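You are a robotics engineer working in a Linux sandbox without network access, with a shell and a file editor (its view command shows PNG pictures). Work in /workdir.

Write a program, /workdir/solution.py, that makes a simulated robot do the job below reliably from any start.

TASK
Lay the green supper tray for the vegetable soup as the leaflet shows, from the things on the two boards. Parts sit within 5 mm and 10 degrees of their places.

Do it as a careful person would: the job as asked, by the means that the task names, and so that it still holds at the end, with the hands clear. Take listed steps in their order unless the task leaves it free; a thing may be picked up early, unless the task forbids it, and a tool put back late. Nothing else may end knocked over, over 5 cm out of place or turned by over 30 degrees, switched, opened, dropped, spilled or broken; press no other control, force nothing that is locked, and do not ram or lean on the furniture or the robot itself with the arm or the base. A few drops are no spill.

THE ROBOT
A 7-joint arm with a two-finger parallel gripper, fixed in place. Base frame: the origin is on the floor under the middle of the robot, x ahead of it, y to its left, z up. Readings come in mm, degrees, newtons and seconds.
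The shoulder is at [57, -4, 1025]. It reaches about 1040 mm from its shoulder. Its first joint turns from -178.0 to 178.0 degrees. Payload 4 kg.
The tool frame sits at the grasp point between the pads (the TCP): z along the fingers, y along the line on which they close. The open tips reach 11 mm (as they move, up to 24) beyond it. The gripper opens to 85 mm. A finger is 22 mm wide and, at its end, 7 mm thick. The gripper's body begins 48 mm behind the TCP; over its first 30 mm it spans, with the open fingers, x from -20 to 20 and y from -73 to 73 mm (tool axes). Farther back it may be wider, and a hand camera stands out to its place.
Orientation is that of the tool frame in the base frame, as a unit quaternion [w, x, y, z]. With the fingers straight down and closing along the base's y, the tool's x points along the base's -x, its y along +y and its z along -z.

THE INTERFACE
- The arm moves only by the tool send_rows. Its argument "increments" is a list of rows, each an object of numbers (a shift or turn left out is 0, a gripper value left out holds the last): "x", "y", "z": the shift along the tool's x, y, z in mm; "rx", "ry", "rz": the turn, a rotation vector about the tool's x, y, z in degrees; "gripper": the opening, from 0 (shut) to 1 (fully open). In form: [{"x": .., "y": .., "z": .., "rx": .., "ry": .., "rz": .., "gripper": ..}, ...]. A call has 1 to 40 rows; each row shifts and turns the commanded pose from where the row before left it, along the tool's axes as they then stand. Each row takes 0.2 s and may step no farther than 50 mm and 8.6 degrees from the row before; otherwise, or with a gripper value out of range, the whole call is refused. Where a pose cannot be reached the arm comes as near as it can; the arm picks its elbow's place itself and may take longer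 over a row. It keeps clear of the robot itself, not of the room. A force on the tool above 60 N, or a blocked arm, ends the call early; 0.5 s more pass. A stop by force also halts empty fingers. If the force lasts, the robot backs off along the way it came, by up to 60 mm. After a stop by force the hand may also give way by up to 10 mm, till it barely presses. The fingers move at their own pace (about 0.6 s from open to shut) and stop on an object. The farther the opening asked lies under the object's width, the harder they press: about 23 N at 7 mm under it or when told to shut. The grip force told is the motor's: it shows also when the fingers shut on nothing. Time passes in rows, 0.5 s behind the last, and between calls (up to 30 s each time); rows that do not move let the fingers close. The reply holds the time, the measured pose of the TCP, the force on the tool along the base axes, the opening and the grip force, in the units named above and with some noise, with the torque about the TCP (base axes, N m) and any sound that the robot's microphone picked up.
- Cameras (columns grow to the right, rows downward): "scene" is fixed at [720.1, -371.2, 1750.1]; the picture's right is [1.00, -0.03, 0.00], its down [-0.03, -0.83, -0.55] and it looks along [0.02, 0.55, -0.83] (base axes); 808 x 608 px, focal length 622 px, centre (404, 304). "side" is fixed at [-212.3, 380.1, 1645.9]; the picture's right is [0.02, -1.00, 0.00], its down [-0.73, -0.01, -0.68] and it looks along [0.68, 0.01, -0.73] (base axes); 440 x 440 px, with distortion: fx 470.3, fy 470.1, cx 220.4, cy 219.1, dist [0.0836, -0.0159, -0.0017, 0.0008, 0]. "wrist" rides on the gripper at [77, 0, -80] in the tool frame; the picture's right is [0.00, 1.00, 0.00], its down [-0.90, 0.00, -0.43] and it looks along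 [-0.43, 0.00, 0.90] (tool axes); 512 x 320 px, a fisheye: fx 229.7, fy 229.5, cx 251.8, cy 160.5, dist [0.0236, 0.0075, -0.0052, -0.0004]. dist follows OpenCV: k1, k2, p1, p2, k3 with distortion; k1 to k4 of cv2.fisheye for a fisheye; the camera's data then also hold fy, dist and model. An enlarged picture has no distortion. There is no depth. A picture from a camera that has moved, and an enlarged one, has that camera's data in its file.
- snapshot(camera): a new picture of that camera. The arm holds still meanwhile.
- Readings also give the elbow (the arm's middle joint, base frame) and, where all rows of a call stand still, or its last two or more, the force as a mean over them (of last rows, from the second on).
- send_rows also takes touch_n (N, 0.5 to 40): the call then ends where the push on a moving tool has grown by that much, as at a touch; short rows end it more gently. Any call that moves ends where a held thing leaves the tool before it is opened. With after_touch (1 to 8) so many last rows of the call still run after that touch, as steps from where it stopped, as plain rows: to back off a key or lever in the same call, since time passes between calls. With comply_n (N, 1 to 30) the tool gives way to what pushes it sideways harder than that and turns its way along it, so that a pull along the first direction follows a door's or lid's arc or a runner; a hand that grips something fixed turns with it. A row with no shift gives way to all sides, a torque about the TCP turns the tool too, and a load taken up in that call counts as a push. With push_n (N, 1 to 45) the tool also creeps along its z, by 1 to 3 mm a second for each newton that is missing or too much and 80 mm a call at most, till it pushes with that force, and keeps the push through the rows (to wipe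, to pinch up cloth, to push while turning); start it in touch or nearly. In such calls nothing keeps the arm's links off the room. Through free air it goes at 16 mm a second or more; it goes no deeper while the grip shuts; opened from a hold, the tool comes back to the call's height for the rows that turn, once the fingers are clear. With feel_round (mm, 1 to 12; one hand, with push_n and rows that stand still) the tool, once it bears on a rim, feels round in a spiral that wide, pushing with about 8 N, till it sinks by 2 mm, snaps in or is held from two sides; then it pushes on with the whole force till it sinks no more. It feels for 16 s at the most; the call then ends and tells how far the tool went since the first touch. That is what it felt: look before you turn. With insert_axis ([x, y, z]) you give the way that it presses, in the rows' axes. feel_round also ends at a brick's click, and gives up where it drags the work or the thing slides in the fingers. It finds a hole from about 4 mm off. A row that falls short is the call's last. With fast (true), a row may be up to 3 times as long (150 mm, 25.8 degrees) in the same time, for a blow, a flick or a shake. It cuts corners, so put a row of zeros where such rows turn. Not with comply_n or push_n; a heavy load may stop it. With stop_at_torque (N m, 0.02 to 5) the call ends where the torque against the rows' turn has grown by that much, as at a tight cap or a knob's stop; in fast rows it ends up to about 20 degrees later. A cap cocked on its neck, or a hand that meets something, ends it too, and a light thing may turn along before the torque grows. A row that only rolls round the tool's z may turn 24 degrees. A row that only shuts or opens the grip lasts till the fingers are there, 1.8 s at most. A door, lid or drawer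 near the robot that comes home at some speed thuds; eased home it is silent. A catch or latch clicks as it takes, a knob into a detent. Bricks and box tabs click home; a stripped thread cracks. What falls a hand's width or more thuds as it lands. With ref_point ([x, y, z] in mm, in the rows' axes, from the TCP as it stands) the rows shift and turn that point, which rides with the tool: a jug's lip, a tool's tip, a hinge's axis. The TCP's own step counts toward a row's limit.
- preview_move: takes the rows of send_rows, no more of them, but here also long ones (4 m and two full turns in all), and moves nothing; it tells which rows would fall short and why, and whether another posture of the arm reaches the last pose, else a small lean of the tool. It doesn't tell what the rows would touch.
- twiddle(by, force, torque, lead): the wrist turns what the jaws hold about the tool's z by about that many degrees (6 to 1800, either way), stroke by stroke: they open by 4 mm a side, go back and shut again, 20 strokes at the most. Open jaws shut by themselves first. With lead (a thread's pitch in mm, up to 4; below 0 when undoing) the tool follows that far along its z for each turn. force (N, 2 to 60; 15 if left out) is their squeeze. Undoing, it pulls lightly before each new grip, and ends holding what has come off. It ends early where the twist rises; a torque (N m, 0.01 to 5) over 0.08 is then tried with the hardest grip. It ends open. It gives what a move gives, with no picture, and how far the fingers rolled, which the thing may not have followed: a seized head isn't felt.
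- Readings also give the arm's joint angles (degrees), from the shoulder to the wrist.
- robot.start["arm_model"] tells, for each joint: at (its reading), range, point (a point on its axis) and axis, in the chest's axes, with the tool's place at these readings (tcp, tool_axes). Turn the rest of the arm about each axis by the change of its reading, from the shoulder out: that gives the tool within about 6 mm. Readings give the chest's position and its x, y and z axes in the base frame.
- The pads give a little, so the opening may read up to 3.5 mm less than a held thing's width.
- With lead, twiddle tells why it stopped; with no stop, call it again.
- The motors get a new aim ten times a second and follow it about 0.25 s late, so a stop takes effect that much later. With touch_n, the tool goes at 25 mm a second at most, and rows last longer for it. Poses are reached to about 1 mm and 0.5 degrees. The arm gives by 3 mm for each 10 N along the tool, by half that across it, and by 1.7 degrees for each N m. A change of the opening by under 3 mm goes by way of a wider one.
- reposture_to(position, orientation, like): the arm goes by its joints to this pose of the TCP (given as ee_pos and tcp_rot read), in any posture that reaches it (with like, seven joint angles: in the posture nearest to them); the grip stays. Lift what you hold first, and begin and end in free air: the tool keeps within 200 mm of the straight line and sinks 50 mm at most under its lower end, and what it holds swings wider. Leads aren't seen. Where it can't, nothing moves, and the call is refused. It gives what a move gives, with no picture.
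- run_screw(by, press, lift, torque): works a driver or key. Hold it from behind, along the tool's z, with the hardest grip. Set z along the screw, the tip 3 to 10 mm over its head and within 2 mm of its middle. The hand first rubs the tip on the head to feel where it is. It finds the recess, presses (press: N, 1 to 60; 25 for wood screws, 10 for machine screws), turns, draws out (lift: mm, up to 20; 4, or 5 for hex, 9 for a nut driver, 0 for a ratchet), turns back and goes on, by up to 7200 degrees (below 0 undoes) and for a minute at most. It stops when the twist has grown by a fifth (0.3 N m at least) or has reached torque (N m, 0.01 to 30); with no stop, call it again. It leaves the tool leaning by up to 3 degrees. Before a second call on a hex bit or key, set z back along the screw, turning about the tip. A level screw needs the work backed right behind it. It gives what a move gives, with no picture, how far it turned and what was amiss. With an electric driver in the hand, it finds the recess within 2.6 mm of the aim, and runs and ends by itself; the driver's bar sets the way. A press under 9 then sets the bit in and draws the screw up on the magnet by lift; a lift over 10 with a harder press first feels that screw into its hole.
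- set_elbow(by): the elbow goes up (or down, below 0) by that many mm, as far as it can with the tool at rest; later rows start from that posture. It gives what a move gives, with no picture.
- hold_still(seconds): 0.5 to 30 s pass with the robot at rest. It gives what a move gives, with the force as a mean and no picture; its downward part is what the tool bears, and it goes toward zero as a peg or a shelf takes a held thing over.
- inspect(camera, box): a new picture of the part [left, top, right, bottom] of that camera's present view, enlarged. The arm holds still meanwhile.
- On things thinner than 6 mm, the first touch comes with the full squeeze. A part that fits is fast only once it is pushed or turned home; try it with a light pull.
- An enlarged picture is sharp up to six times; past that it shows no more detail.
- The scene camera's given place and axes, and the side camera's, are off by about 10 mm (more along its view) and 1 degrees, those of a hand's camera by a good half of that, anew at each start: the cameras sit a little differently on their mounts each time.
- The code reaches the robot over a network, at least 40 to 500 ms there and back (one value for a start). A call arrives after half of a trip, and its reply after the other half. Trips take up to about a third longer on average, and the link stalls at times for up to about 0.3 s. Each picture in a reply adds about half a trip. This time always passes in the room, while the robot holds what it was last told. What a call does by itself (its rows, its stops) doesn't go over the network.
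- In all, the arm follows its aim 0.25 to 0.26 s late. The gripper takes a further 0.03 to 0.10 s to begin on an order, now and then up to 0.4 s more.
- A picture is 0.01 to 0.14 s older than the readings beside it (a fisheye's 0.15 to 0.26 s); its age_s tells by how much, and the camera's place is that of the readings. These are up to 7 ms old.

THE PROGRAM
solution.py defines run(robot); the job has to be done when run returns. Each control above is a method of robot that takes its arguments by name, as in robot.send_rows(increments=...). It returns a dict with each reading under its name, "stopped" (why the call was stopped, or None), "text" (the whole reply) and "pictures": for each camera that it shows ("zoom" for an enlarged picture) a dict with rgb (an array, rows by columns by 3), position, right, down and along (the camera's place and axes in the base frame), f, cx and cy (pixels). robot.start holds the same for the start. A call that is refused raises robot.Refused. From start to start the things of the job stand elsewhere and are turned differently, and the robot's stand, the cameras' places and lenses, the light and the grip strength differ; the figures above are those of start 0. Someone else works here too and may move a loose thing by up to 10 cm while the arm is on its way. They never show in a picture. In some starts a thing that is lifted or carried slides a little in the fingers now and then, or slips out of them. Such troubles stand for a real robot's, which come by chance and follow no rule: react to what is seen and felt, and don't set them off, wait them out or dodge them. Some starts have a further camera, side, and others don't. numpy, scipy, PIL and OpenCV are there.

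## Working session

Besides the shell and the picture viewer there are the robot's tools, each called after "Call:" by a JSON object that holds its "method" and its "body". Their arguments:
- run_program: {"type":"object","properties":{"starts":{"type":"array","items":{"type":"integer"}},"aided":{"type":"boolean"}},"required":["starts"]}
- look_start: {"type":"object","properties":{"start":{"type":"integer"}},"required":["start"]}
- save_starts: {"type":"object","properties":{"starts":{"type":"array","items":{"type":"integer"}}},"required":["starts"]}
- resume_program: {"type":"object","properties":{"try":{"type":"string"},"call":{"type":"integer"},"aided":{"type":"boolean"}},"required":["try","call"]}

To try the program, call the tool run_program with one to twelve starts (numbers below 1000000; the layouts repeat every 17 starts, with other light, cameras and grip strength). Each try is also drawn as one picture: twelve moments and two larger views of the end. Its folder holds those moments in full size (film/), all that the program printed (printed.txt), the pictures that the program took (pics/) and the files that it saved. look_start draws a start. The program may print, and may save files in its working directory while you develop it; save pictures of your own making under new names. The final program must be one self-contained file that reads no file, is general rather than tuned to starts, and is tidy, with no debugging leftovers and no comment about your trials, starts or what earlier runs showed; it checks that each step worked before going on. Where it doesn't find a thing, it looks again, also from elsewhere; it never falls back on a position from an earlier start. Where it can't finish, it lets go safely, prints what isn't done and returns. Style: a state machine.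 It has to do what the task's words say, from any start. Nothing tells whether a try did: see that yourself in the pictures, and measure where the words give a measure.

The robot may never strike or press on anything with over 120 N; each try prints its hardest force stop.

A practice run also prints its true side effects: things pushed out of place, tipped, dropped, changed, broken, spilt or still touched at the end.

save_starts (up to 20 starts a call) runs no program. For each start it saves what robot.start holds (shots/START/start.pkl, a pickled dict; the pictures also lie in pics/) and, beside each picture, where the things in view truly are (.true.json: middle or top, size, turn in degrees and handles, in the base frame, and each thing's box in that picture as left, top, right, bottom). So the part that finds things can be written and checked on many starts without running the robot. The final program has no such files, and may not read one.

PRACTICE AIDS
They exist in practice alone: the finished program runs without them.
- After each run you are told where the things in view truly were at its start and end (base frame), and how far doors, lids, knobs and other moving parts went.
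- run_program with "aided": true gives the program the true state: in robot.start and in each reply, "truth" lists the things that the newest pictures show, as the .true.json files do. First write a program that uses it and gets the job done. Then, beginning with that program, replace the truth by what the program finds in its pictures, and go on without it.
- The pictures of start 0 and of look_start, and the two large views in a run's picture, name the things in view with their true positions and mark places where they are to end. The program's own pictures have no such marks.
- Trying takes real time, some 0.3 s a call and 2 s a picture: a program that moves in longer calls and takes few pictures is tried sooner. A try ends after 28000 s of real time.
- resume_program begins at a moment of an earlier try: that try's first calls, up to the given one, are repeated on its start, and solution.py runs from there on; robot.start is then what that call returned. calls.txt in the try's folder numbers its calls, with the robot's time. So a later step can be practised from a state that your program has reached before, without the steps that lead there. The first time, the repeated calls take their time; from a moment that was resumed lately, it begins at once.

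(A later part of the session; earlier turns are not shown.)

View /workdir/pics/m0.png

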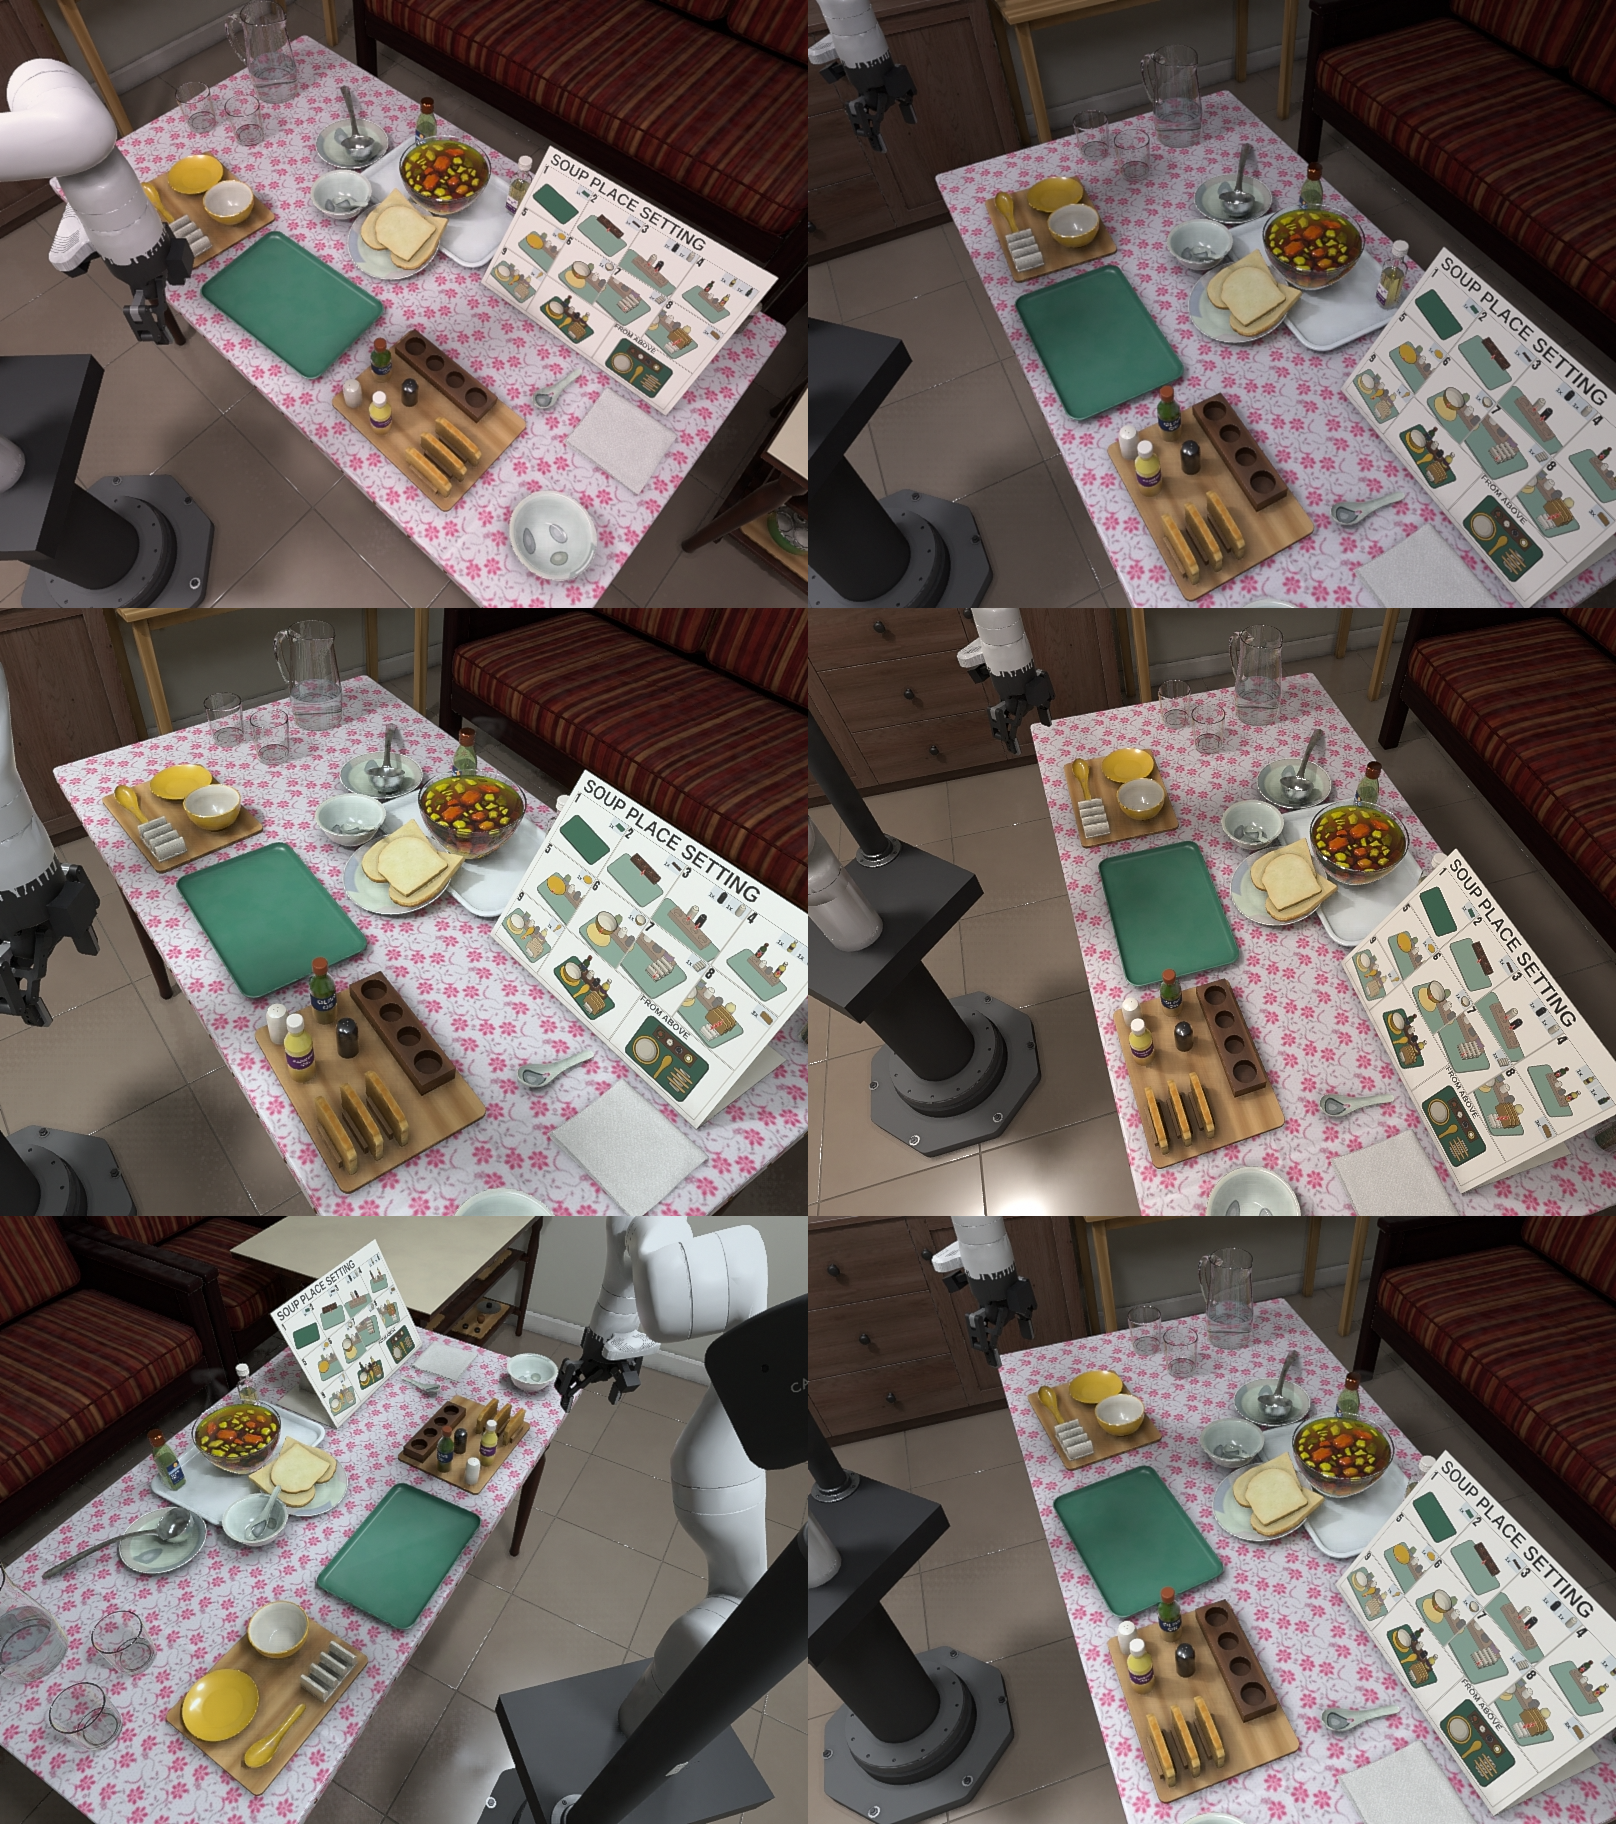

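View /workdir/pics/m1.png

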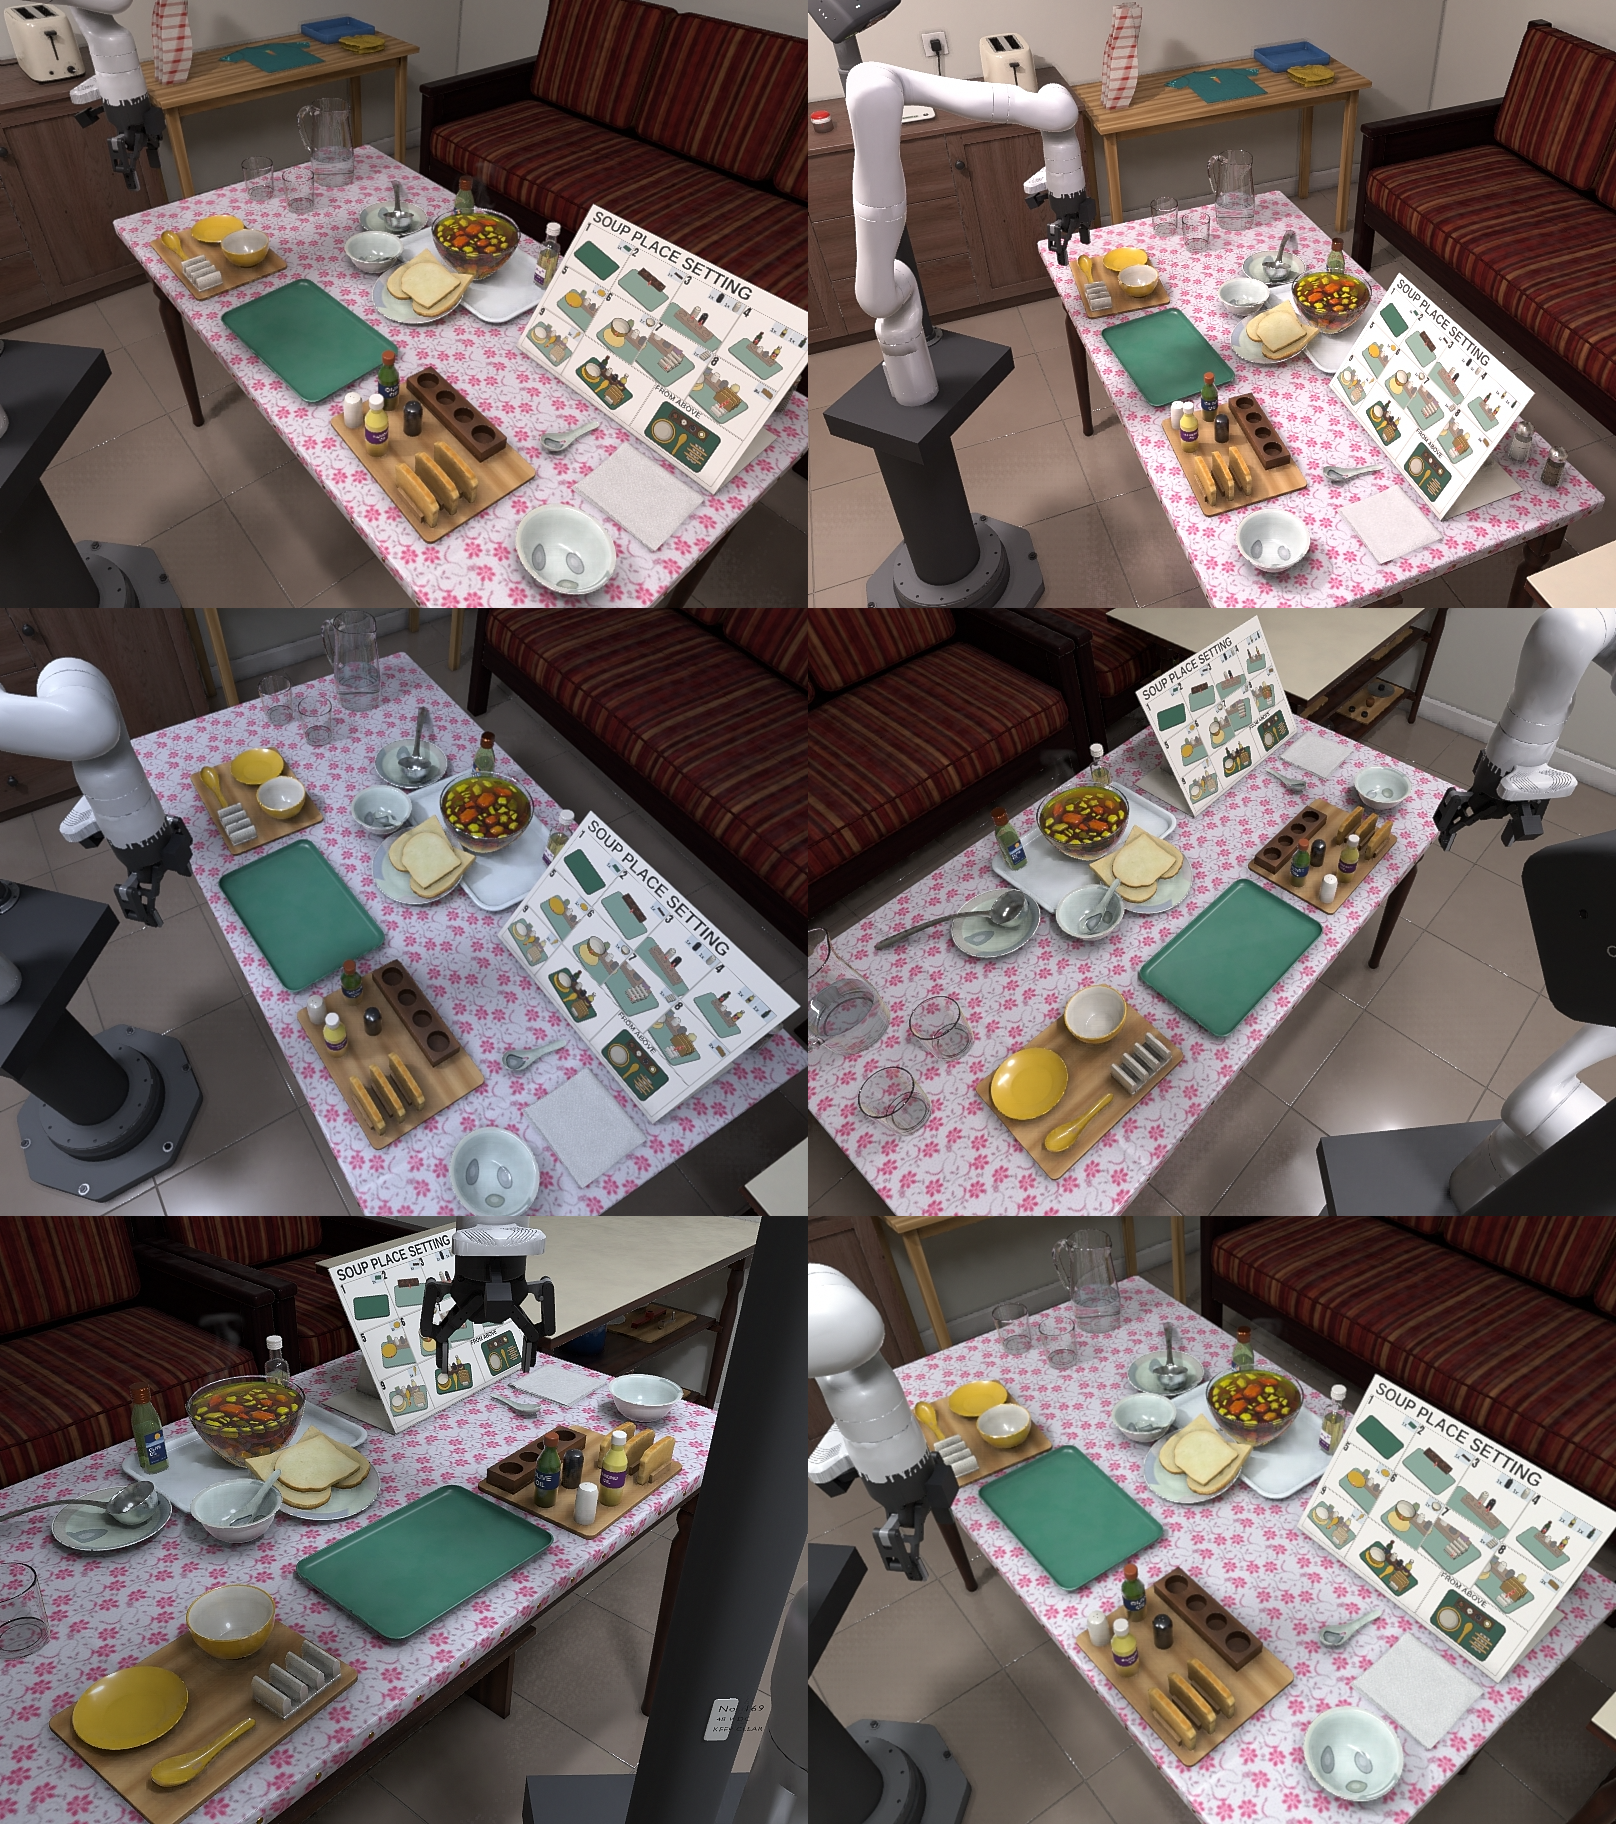

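View /workdir/pics/m2.png

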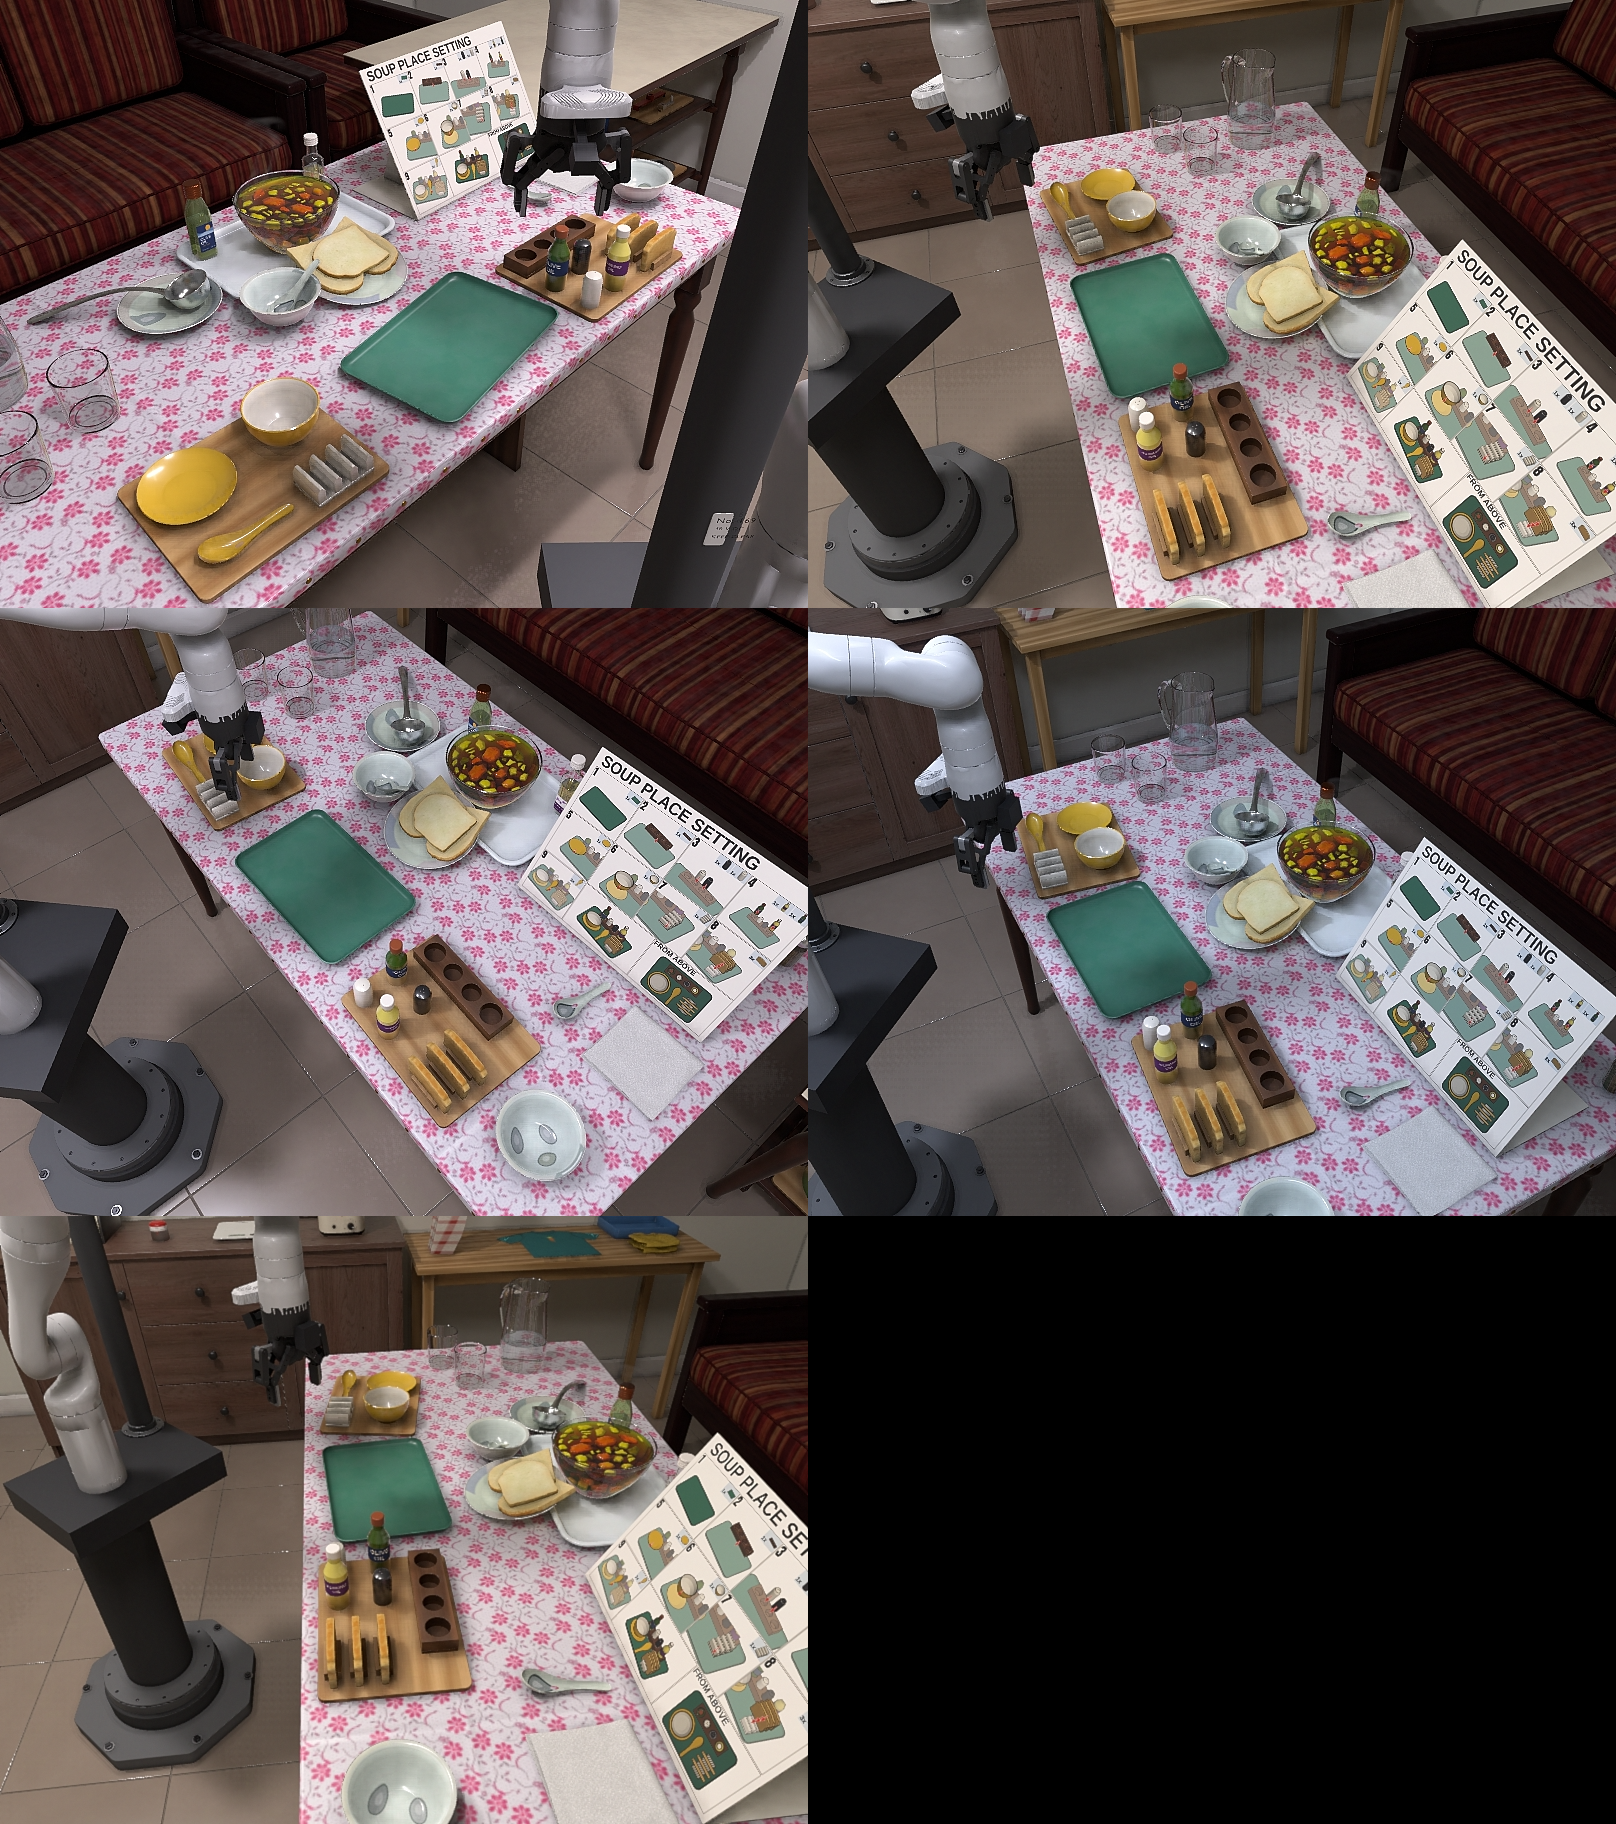

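```bash
cd /workdir; python3 - <<'EOF'
import json,pickle
seen=set()
for i in range(17):
    s=pickle.load(open(f'/workdir/shots/{i}/start.pkl','rb'))
    print(i, s['ee_pos'], s['joint angles'], list(s['pictures']), s['pictures']['wrist']['f'], s['pictures']['wrist']['rgb'].shape, s['pictures']['wrist']['position']-s['ee_pos'])
    for c in s['pictures']:
      for t in json.load(open(f'/workdir/shots/{i}/pics/000_{c}.true.json'))['things']:
        if t['name'] not in seen or 'size' not in t: print('   ',t); seen.add(t['name'])
        if t['name']=='green supper tray' and c=='scene': print('   ',t['centre'],t['yaw'])
EOF
```

```text
0 [431.8, 92.3, 1074.0] [-33.8, 21.5, -67.4, 88.6, 19.9, 83.2, 145.5] ['scene', 'wrist', 'side'] 229.7 (320, 512, 3) [-77.1  -0.3  80.3]
    {'name': 'green supper tray', 'centre': [524.0, 327.0, 738.0], 'size': [320.0, 215.0, 16.0], 'yaw': -41.0, 'tilt': 0, 'foot_top_z': [730.0, 746.0], 'box': [200, 231, 384, 379]}
    [524.0, 327.0, 738.0] -41.0
    {'name': 'cruet block', 'centre': [813.0, 150.0, 752.0], 'size': [200.0, 54.0, 26.0], 'yaw': -46.0, 'tilt': 0, 'foot_top_z': [739.0, 765.0], 'box': [395, 329, 498, 424]}
    {'name': 'olive oil cruet', 'centre': [700.0, 159.0, 797.0], 'size': [36.0, 36.0, 116.0], 'yaw': -46.0, 'tilt': 0, 'foot_top_z': [739.0, 855.0], 'box': [370, 337, 392, 383]}
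    {'name': 'salt pot', 'centre': [650.0, 110.0, 769.0], 'size': [31.0, 31.0, 61.0], 'yaw': -46.0, 'tilt': 0, 'foot_top_z': [739.0, 800.0], 'box': [343, 379, 362, 408]}
    {'name': 'pepper pot', 'centre': [749.0, 109.0, 769.0], 'size': [31.0, 31.0, 61.0], 'yaw': -46.0, 'tilt': 0, 'foot_top_z': [739.0, 800.0], 'box': [401, 378, 419, 407]}
    {'name': 'almond oil cruet', 'centre': [698.0, 60.0, 797.0], 'size': [36.0, 36.0, 116.0], 'yaw': -46.0, 'tilt': 0, 'foot_top_z': [739.0, 855.0], 'box': [369, 391, 392, 435]}
    {'name': 'yellow saucer', 'centre': [288.0, 665.0, 749.0], 'size': [122.0, 122.0, 20.0], 'yaw': -50.0, 'tilt': 0, 'foot_top_z': [739.0, 759.0], 'box': [168, 155, 223, 194]}
    {'name': 'yellow bowl', 'centre': [384.0, 553.0, 766.0], 'size': [104.0, 104.0, 54.0], 'yaw': -50.0, 'tilt': 0, 'foot_top_z': [739.0, 793.0], 'box': [203, 180, 254, 225]}
    {'name': 'toast rack', 'centre': [301.0, 484.0, 754.0], 'size': [54.0, 90.0, 31.0], 'yaw': 40.0, 'tilt': 0, 'foot_top_z': [739.0, 770.0], 'box': [169, 215, 212, 257]}
    {'name': 'toast half', 'centre': [773.0, -32.0, 768.0], 'size': [96.0, 11.0, 58.0], 'yaw': -46.0, 'tilt': 0, 'foot_top_z': [739.0, 797.0], 'box': [405, 446, 452, 498]}
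    {'name': 'yellow spoon', 'centre': [216.0, 583.0, 750.0], 'size': [125.0, 32.0, 38.0], 'yaw': -50.0, 'tilt': 23, 'foot_top_z': [708.0, 792.0], 'handles': [[239.0, 555.0, 742.0]], 'box': [141, 182, 174, 223]}
1 [103.8, 447.7, 1021.5] [80.8, 20.8, -5.0, 85.4, 1.8, 73.8, 94.1] ['scene', 'wrist', 'side'] 229.7 (320, 512, 3) [-77.    0.3  80.2]
    [498.0, 321.0, 738.0] -45.0
    {'name': 'beech board', 'centre': [279.0, 584.0, 734.0], 'size': [280.0, 215.0, 9.0], 'yaw': -49.0, 'tilt': 0, 'foot_top_z': [730.0, 739.0], 'box': [177, 176, 309, 283]}
2 [502.5, -79.4, 1043.1] [11.4, 21.1, 31.8, 83.6, -11.1, 78.5, -159.0] ['scene', 'wrist', 'side'] 229.7 (320, 512, 3) [-76.6  -0.1  80. ]
    [534.0, 337.0, 738.0] -47.0
3 [245.4, 388.8, 1000.2] [64.3, 19.1, 0.0, 92.0, 0.0, 68.9, 115.7] ['scene', 'wrist', 'side'] 229.7 (320, 512, 3) [-77.2   0.2  79.7]
    [552.0, 319.0, 738.0] -46.0
4 [540.4, -58.3, 1014.8] [19.8, 29.0, 43.9, 80.8, -20.1, 78.1, -155.4] ['scene', 'wrist', 'side'] 229.7 (320, 512, 3) [-77.3   0.5  79.6]
    [498.0, 299.0, 738.0] -45.0
5 [292.9, 372.9, 1033.6] [56.5, 18.8, -1.7, 86.0, 0.6, 75.2, 121.7] ['scene', 'wrist', 'side'] 229.7 (320, 512, 3) [-76.8   0.   79.9]
    [540.0, 299.0, 738.0] -37.0
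6 [223.9, 401.7, 1015.0] [64.8, 18.9, -3.9, 89.5, 1.3, 71.7, 111.1] ['scene', 'wrist', 'side'] 229.7 (320, 512, 3) [-77.2   0.1  80.1]
    [529.0, 310.0, 738.0] -41.0
7 [373.5, 216.8, 1058.4] [10.8, 12.3, -29.4, 92.0, 6.2, 77.3, 139.0] ['scene', 'wrist', 'side'] 229.7 (320, 512, 3) [-76.8  -0.4  80.1]
    [517.0, 325.0, 738.0] -40.0
8 [450.6, 91.6, 1034.7] [-30.4, 25.3, -64.0, 91.4, 23.1, 77.9, 143.7] ['scene', 'wrist', 'side'] 229.7 (320, 512, 3) [-76.9  -0.7  80.1]
    [528.0, 301.0, 738.0] -41.0
9 [458.9, -32.5, 1067.8] [122.7, -44.4, 79.0, 89.8, 43.9, 97.8, 139.5] ['scene', 'wrist', 'side'] 229.7 (320, 512, 3) [-77.6   0.2  79.9]
    [525.0, 308.0, 738.0] -46.0
10 [491.4, 241.9, 1049.9] [14.3, 28.1, -25.4, 71.5, 11.8, 82.8, 141.5] ['scene', 'wrist', 'side'] 229.7 (320, 512, 3) [-77.   -0.3  80.1]
    [544.0, 303.0, 738.0] -47.0
    {'name': 'bread slice', 'centre': [746.0, 473.0, 769.0], 'corners': [[815.0, 467.0, 779.0], [727.0, 535.0, 776.0], [689.0, 493.0, 760.0], [752.0, 406.0, 761.0]], 'top_z': 789.0, 'box': [274, 219, 360, 276]}
    {'name': 'bread plate', 'centre': [728.0, 468.0, 749.0], 'size': [194.0, 194.0, 18.0], 'yaw': -45.0, 'tilt': 10, 'foot_top_z': [723.0, 774.0], 'box': [256, 228, 380, 304]}
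    {'name': 'bread slice', 'centre': [746.0, 473.0, 769.0], 'corners': [[815.0, 467.0, 779.0], [727.0, 535.0, 776.0], [689.0, 493.0, 760.0], [752.0, 406.0, 761.0]], 'top_z': 789.0, 'box': [326, 200, 386, 236]}
    {'name': 'bread slice', 'centre': [746.0, 473.0, 769.0], 'corners': [[815.0, 467.0, 779.0], [727.0, 535.0, 776.0], [689.0, 493.0, 760.0], [752.0, 406.0, 761.0]], 'top_z': 789.0, 'box': [228, 202, 262, 227]}
11 [460.0, 4.8, 1021.4] [126.9, -42.7, 86.2, 96.5, 42.6, 87.8, 135.9] ['scene', 'wrist', 'side'] 229.7 (320, 512, 3) [-77.1  -0.7  79.8]
    [514.0, 330.0, 738.0] -44.0
12 [422.1, 182.7, 1040.5] [-0.7, 17.7, -36.7, 90.3, 10.8, 75.6, 142.6] ['scene', 'wrist', 'side'] 229.7 (320, 512, 3) [-77.4   0.   79.9]
    [538.0, 300.0, 738.0] -37.0
13 [413.1, 182.3, 1069.9] [-3.6, 16.2, -40.9, 87.2, 10.7, 80.5, 142.0] ['scene', 'wrist', 'side'] 229.7 (320, 512, 3) [-77.1   0.3  80.1]
    [530.0, 320.0, 738.0] -41.0
14 [413.6, 352.6, 980.1] [44.1, 28.8, -1.1, 80.5, 0.6, 70.7, 134.8] ['scene', 'wrist', 'side'] 229.7 (320, 512, 3) [-77.3   0.2  79.8]
    [533.0, 320.0, 738.0] -43.0
    {'name': 'soup spoon', 'centre': [638.0, 557.0, 768.0], 'size': [125.0, 32.0, 38.0], 'yaw': -48.0, 'tilt': 17, 'foot_top_z': [731.0, 805.0], 'handles': [[660.0, 533.0, 786.0]], 'box': [374, 170, 409, 184]}
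    {'name': 'soup bowl', 'centre': [618.0, 575.0, 758.0], 'size': [131.0, 131.0, 55.0], 'yaw': -45.0, 'tilt': 0, 'foot_top_z': [730.0, 785.0], 'box': [352, 143, 416, 194]}
15 [396.5, 148.5, 1044.5] [-19.3, 15.5, -54.6, 95.8, 13.0, 75.4, 142.4] ['scene', 'wrist', 'side'] 229.7 (320, 512, 3) [-76.5   0.4  80. ]
    [517.0, 320.0, 738.0] -45.0
16 [438.7, 202.9, 979.5] [6.5, 23.1, -30.5, 93.9, 12.5, 66.5, 140.0] ['scene', 'wrist', 'side'] 229.7 (320, 512, 3) [-77.3  -0.4  79.9]
    [512.0, 329.0, 738.0] -41.0
```

View /workdir/runs/001_start0/pics/007_zoom.png

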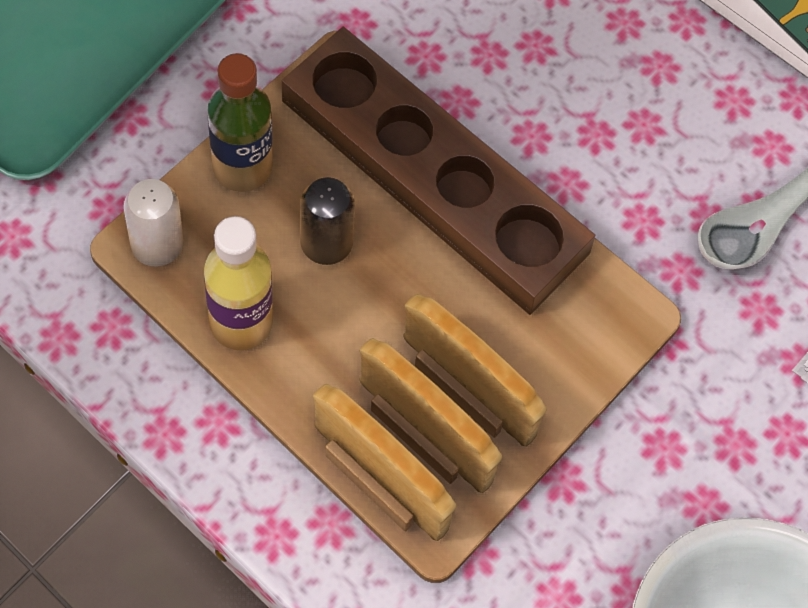

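View /workdir/runs/001_start0/pics/006_zoom.png

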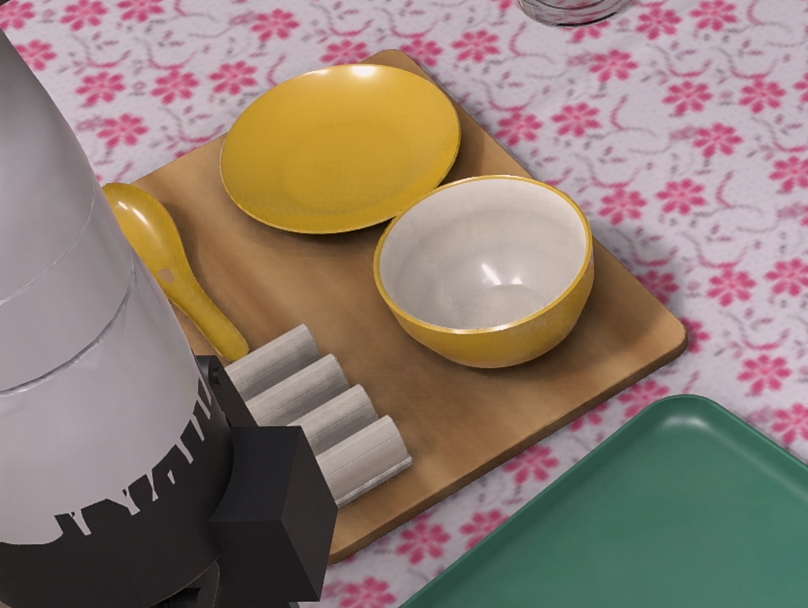

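View /workdir/shots/14/pics/000_wrist.png

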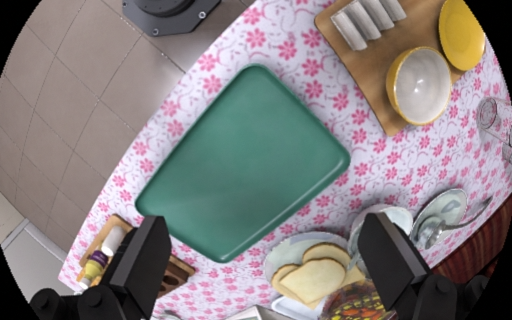

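```bash
mkdir -p /workdir/dev; cd /workdir; cat > dev/lib0.py <<'EOF'
import numpy as np, pickle, os
from scipy.spatial.transform import Rotation as Rot
def unit(v): v=np.asarray(v,float); return v/np.linalg.norm(v)
def q2R(q): return Rot.from_quat([q[1],q[2],q[3],q[0]]).as_matrix()
def R2q(R): q=Rot.from_matrix(R).as_quat(); return [float(q[3]),float(q[0]),float(q[1]),float(q[2])]
def Rz(d): return Rot.from_euler('z',d,degrees=True).as_matrix()
def Ry(d): return Rot.from_euler('y',d,degrees=True).as_matrix()
def Rx(d): return Rot.from_euler('x',d,degrees=True).as_matrix()
def down(phi,pitch=0,roll=0): return Rz(phi)@np.diag([1.,-1,-1])@Ry(pitch)@Rx(roll)
CAMP=np.array([77.,0,-80]); CAMA=unit([-0.4286,0,0.9035])
class Arm:
    def __init__(s,robot):
        s.r=robot; s.take(robot.start); s.log=[]
    def take(s,rep):
        s.rep=rep; s.p=np.array(rep['ee_pos'],float); s.R=q2R(rep['tcp_rot']); return rep
    def rows(s,p,R,step=40,astep=7,g=None):
        p=np.asarray(p,float); rv=Rot.from_matrix(s.R.T@R).as_rotvec()
        n=max(1,int(np.ceil(max(np.linalg.norm(p-s.p)/step,np.degrees(np.linalg.norm(rv))/astep))))
        out=[]
        for k in range(n):
            Rk=s.R@Rot.from_rotvec(rv*k/n).as_matrix()
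            d=Rk.T@(p-s.p)/n; a=np.degrees(rv)/n
            row=dict(x=float(d[0]),y=float(d[1]),z=float(d[2]),rx=float(a[0]),ry=float(a[1]),rz=float(a[2]))
            if g is not None: row['gripper']=float(g)
            out.append(row)
        return out
    def go(s,p,R=None,step=40,astep=7,g=None,**kw):
        R=s.R if R is None else R
        rows=s.rows(p,R,step,astep,g)
        for i in range(0,len(rows),40):
            s.take(s.r.send_rows(increments=rows[i:i+40],**kw))
            if s.rep['stopped']: break
        e=np.degrees(Rot.from_matrix(R@s.R.T).as_rotvec())
        print('go',np.round(p,1),'err',np.round(s.p-p,1),np.round(e,2),'j',s.rep['joint angles'],'F',s.rep['contact_force'],'gap',s.rep['finger_gap'],s.rep['stopped'],'t',s.rep['time'],list(s.rep['pictures']))
        return s.rep
    def grip(s,mm):
        s.take(s.r.send_rows(increments=[{'gripper':float(np.clip(mm/85,0,1))}]))
        print('grip',mm,s.rep['finger_gap'],s.rep['grasp_force'],s.rep['contact_force'],s.rep['moment'])
    def look(s,target,dist,phi,pitch=0):
        R=down(phi,pitch); p=np.asarray(target,float)-R@CAMA*dist-R@CAMP
        return s.go(p,R)
    def snap(s,tag,box=None,cam='wrist'):
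        rep=s.r.snapshot(camera=cam) if box is None else s.r.inspect(camera=cam,box=[int(b) for b in box])
        pic=rep['pictures'][cam if box is None else 'zoom']
        s.log.append(dict(tag=tag,pic=pic,box=box,rep={k:v for k,v in rep.items() if k!='pictures'}))
        return pic
    def save(s): pickle.dump(s.log,open('log.pkl','wb'))
EOF
cat > solution.py <<'EOF'
import sys,os
sys.path.insert(0,'/workdir/dev')
from lib0 import *
def run(robot):
    print(os.getcwd())
    a=Arm(robot)
    a.go([480,280,1000],down(135))
    print(a.rep['text'])
    a.look([524,327,730],330,135,-25)
    a.snap('tray'); print(a.log[-1]['rep']['text']); a.snap('trayz',[56,0,456,250]);print(a.log[-1]['rep']['text']); print({k:v for k,v in a.log[-1]['pic'].items() if k!='rgb'})
    a.snap('trayz',[0,0,512,320]);print({k:v for k,v in a.log[-1]['pic'].items() if k!='rgb'})
    a.snap('trayz',[350,20,510,120]);print({k:v for k,v in a.log[-1]['pic'].items() if k!='rgb'})
    a.look([300,580,740],300,135,-25)
    a.snap('left'); a.snap('leftz',[116,50,396,225])
    a.look([770,80,740],330,135,-25)
    a.snap('right'); a.snap('rightz',[116,50,396,225])
    a.save()
EOF
```

```text
(no output)
```

Call:
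{"method": "run_program", "body": {"starts": [0], "aided": true}}

```text
start 0: the program ran to its end; ended at 15 s after 12 calls; force stops 0; side effects: none; picture: runs/003_start0/film.png
truly, at the start (base frame, mm): green supper tray middle [524.0, 327.0, 738.0], turned -41.0 degrees; cruet block middle [813.0, 150.0, 752.0], turned -46.0 degrees; olive oil cruet middle [700.0, 159.0, 797.0], turned -46.0 degrees; salt pot middle [650.0, 110.0, 769.0], turned -46.0 degrees; pepper pot middle [749.0, 109.0, 769.0], turned -46.0 degrees; almond oil cruet middle [698.0, 60.0, 797.0], turned -46.0 degrees; yellow saucer middle [288.0, 665.0, 749.0], turned -50.0 degrees; yellow bowl middle [384.0, 553.0, 766.0], turned -50.0 degrees; toast rack middle [301.0, 484.0, 754.0], turned 40.0 degrees; toast half middle [773.0, -32.0, 768.0], turned -46.0 degrees; toast half middle [799.0, -7.0, 768.0], turned -46.0 degrees; toast half middle [825.0, 18.0, 768.0], turned -46.0 degrees; yellow spoon middle [216.0, 583.0, 750.0], turned -50.0 degrees
truly, at the end (base frame, mm): green supper tray middle [524.0, 327.0, 738.0], turned -41.0 degrees; cruet block middle [813.0, 150.0, 752.0], turned -46.0 degrees; olive oil cruet middle [700.0, 159.0, 797.0], turned -46.0 degrees; salt pot middle [650.0, 110.0, 769.0], turned -46.0 degrees; pepper pot middle [749.0, 109.0, 769.0], turned -46.0 degrees; almond oil cruet middle [698.0, 60.0, 797.0], turned -46.0 degrees; yellow saucer middle [288.0, 665.0, 749.0], turned -50.0 degrees; yellow bowl middle [384.0, 553.0, 766.0], turned -50.0 degrees; toast rack middle [301.0, 484.0, 754.0], turned 40.0 degrees; toast half middle [773.0, -32.0, 768.0], turned -46.0 degrees; toast half middle [799.0, -7.0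, 768.0], turned -46.0 degrees; toast half middle [825.0, 18.0, 768.0], turned -46.0 degrees; yellow spoon middle [216.0, 583.0, 750.0], turned -50.0 degrees; beech board middle [780.0, 83.0, 742.0], turned -46.0 degrees; bread slice middle [778.0, 458.0, 759.0]; bread slice middle [746.0, 473.0, 769.0]
/workdir/runs/003_start0
go [ 480  280 1000] err [-0.5 -1.2 -0.1] [ 0.11 -0.04  0.18] j [8.5, 35.5, -45.1, 76.0, 24.8, 78.5, 81.7] F [0.6, 1.0, 0.2] gap 85.1 None t 2.2 []
time: 2.2
ee_pos: [479.5, 278.8, 999.9]
tcp_rot: [0.0, 0.384, 0.923, -0.001]
contact_force: [0.6, 1.0, 0.2]
moment: [-0.06, 0.1, 0.01]
finger_gap: 85.1
grasp_force: 0.1
joint angles: [8.5, 35.5, -45.1, 76.0, 24.8, 78.5, 81.7]
elbow: [297.1, 28.0, 1369.4]
joints allow a turn about the tool's z of: [320.0, -120.0]
chest position: [0.2, 0.2, 1025.0]
chest axes: [[1.0, 0.0001, -0.0001], [-0.0001, 1.0, -0.0001], [0.0001, 0.0001, 1.0]]
go [417.5 433.5 900.5] err [2.9 1.4 1.5] [ 0.16 -0.06 -0.14] j [49.0, 50.4, -29.8, 67.1, 45.0, 83.5, 51.5] F [0.4, -0.3, 0.5] gap 85.1 None t 4.1 []
taken
0.75 times; it has an f, cx and cy of its own
{'position': array([346.3, 507.5, 942.3]), 'right': array([ 0.7042,  0.71  , -0.0028]), 'down': array([ 0.4552, -0.4482,  0.7693]), 'along': array([ 0.5449, -0.5431, -0.6388]), 'f': 173.1, 'cx': 245.5, 'cy': 312.2, 'age_s': 0.198}
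{'position': array([346.4, 507.5, 942.4]), 'right': array([ 0.7043,  0.7099, -0.0027]), 'down': array([ 0.4551, -0.4484,  0.7693]), 'along': array([ 0.5449, -0.543 , -0.6389]), 'f': 119.4, 'cx': 255.8, 'cy': 255.8, 'age_s': 0.216}
{'position': array([346.4, 507.5, 942.4]), 'right': array([ 0.7043,  0.7099, -0.0028]), 'down': array([ 0.4551, -0.4483,  0.7693]), 'along': array([ 0.5449, -0.543 , -0.6389]), 'f': 261.8, 'cx': -49.7, 'cy': 561.3, 'age_s': 0.211}
go [209.9 670.1 891.4] err [ 37.7 -47.8   2.3] [-0.28  0.12 -0.13] j [82.3, 78.2, -23.7, 1.1, 45.4, 114.8, 59.1] F [0.4, -0.4, 0.5] gap 85.1 None t 8.6 []
go [663.5 186.5 910.5] err [ 1.7 -0.9 -0.6] [-0.37 -0.11 -0.15] j [15.7, 47.8, -25.7, 69.0, 47.0, 68.2, 83.2] F [0.2, 0.2, 0.9] gap 85.1 None t 14.0 []
```

```bash
cd /workdir; cat > solution.py <<'EOF'
import sys,os
sys.path.insert(0,'/workdir/dev')
from lib0 import *
def run(robot):
    a=Arm(robot)
    a.go([480,280,1000],down(135))
    a.look([524,327,730],330,135,25)
    a.snap('tray'); a.snap('trayz',[116,50,396,225]);print(a.log[-1]['rep']['text']); print({k:(v if k!='rgb' else v.shape) for k,v in a.log[-1]['pic'].items()})
    a.look([300,580,740],300,135,25)
    a.snap('left'); a.snap('leftz',[116,50,396,225])
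    a.go([480,280,1000],down(135))
    a.look([770,80,740],330,135,25)
    a.snap('right'); a.snap('rightz',[116,50,396,225])
    a.go([770,80,1000],down(135))
    a.go([800,80,950],down(135))
    a.snap('leaf')
    a.snap('leaf',cam='scene')
    a.save()
EOF
```

```text
(no output)
```

Call:
{"method": "run_program", "body": {"starts": [0], "aided": true}}

```text
start 0: the program ran to its end; ended at 19 s after 15 calls; force stops 0; side effects: none; picture: runs/004_start0/film.png
truly, at the start (base frame, mm): green supper tray middle [524.0, 327.0, 738.0], turned -41.0 degrees; cruet block middle [813.0, 150.0, 752.0], turned -46.0 degrees; olive oil cruet middle [700.0, 159.0, 797.0], turned -46.0 degrees; salt pot middle [650.0, 110.0, 769.0], turned -46.0 degrees; pepper pot middle [749.0, 109.0, 769.0], turned -46.0 degrees; almond oil cruet middle [698.0, 60.0, 797.0], turned -46.0 degrees; yellow saucer middle [288.0, 665.0, 749.0], turned -50.0 degrees; yellow bowl middle [384.0, 553.0, 766.0], turned -50.0 degrees; toast rack middle [301.0, 484.0, 754.0], turned 40.0 degrees; toast half middle [773.0, -32.0, 768.0], turned -46.0 degrees; toast half middle [799.0, -7.0, 768.0], turned -46.0 degrees; toast half middle [825.0, 18.0, 768.0], turned -46.0 degrees; yellow spoon middle [216.0, 583.0, 750.0], turned -50.0 degrees
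truly, at the end (base frame, mm): green supper tray middle [524.0, 327.0, 738.0], turned -41.0 degrees; cruet block middle [813.0, 150.0, 752.0], turned -46.0 degrees; olive oil cruet middle [700.0, 159.0, 797.0], turned -46.0 degrees; salt pot middle [650.0, 110.0, 769.0], turned -46.0 degrees; pepper pot middle [749.0, 109.0, 769.0], turned -46.0 degrees; almond oil cruet middle [698.0, 60.0, 797.0], turned -46.0 degrees; yellow saucer middle [288.0, 665.0, 749.0], turned -50.0 degrees; yellow bowl middle [384.0, 553.0, 766.0], turned -50.0 degrees; toast rack middle [301.0, 484.0, 754.0], turned 40.0 degrees; toast half middle [773.0, -32.0, 768.0], turned -46.0 degrees; toast half middle [799.0, -7.0, 768.0], turned -46.0 degrees; toast half middle [825.0, 18.0, 768.0], turned -46.0 degrees; yellow spoon middle [216.0, 583.0, 750.0], turned -50.0 degrees; beech board middle [780.0, 83.0, 742.0], turned -46.0 degrees; soup spoon middle [1015.0, 124.0, 741.0], turned 37.0 degrees; bread slice middle [778.0, 458.0, 759.0]
go [ 480  280 1000] err [-0.5 -1.2 -0.1] [ 0.11 -0.04  0.18] j [8.5, 35.5, -45.1, 76.0, 24.8, 78.5, 81.7] F [0.6, 1.0, 0.2] gap 85.1 None t 2.2 []
go [547.9 303.1 954.9] err [0.7 2.9 0.2] [-0.11  0.19 -0.17] j [2.3, 56.0, -49.4, 53.9, 14.3, 86.4, 97.0] F [0.2, 0.0, 0.9] gap 85.1 None t 3.9 []
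1.48 times; it has an f, cx and cy of its own
{'position': array([ 522.4,  330.5, 1059.5]), 'right': array([0.7051, 0.7091, 0.0018]), 'down': array([ 0.7091, -0.7051,  0.0103]), 'along': array([ 0.0085, -0.006 , -0.9999]), 'f': 339.7, 'cx': 245.8, 'cy': 301.8, 'age_s': 0.197, 'rgb': (512, 512, 3)}
go [324.  556.  934.9] err [ 0.9 -0.6  0.3] [0.24 0.02 0.01] j [31.8, 51.9, -46.6, 65.8, 12.4, 65.2, 68.1] F [0.8, -0.4, 0.6] gap 85.1 None t 7.4 []
go [ 480  280 1000] err [-4.   0.5 -0.8] [-0.24 -0.27  0.03] j [9.5, 34.6, -42.8, 76.5, 22.8, 77.6, 83.0] F [0.4, 0.5, 0.9] gap 85.1 None t 11.0 []
go [793.9  56.1 964.9] err [-105.7   73.2    8.7] [5.72 6.19 0.12] j [4.9, 70.3, -38.1, 2.3, 22.9, 117.4, 122.8] F [-0.2, -1.0, -0.9] gap 85.1 None t 13.9 []
go [ 770   80 1000] err [-81.3  48.5 -25.6] [-11.93 -11.37   0.04] j [5.2, 70.7, -38.0, 1.1, 23.0, 117.9, 123.2] F [-0.9, 0.4, -0.4] gap 85.1 None t 16.6 []
go [800  80 950] err [-111.3   48.5   24.5] [-11.93 -11.37   0.04] j [5.2, 70.7, -38.0, 1.1, 23.0, 117.9, 123.2] F [-0.4, -0.2, -0.5] gap 85.1 None t 17.6 []
```

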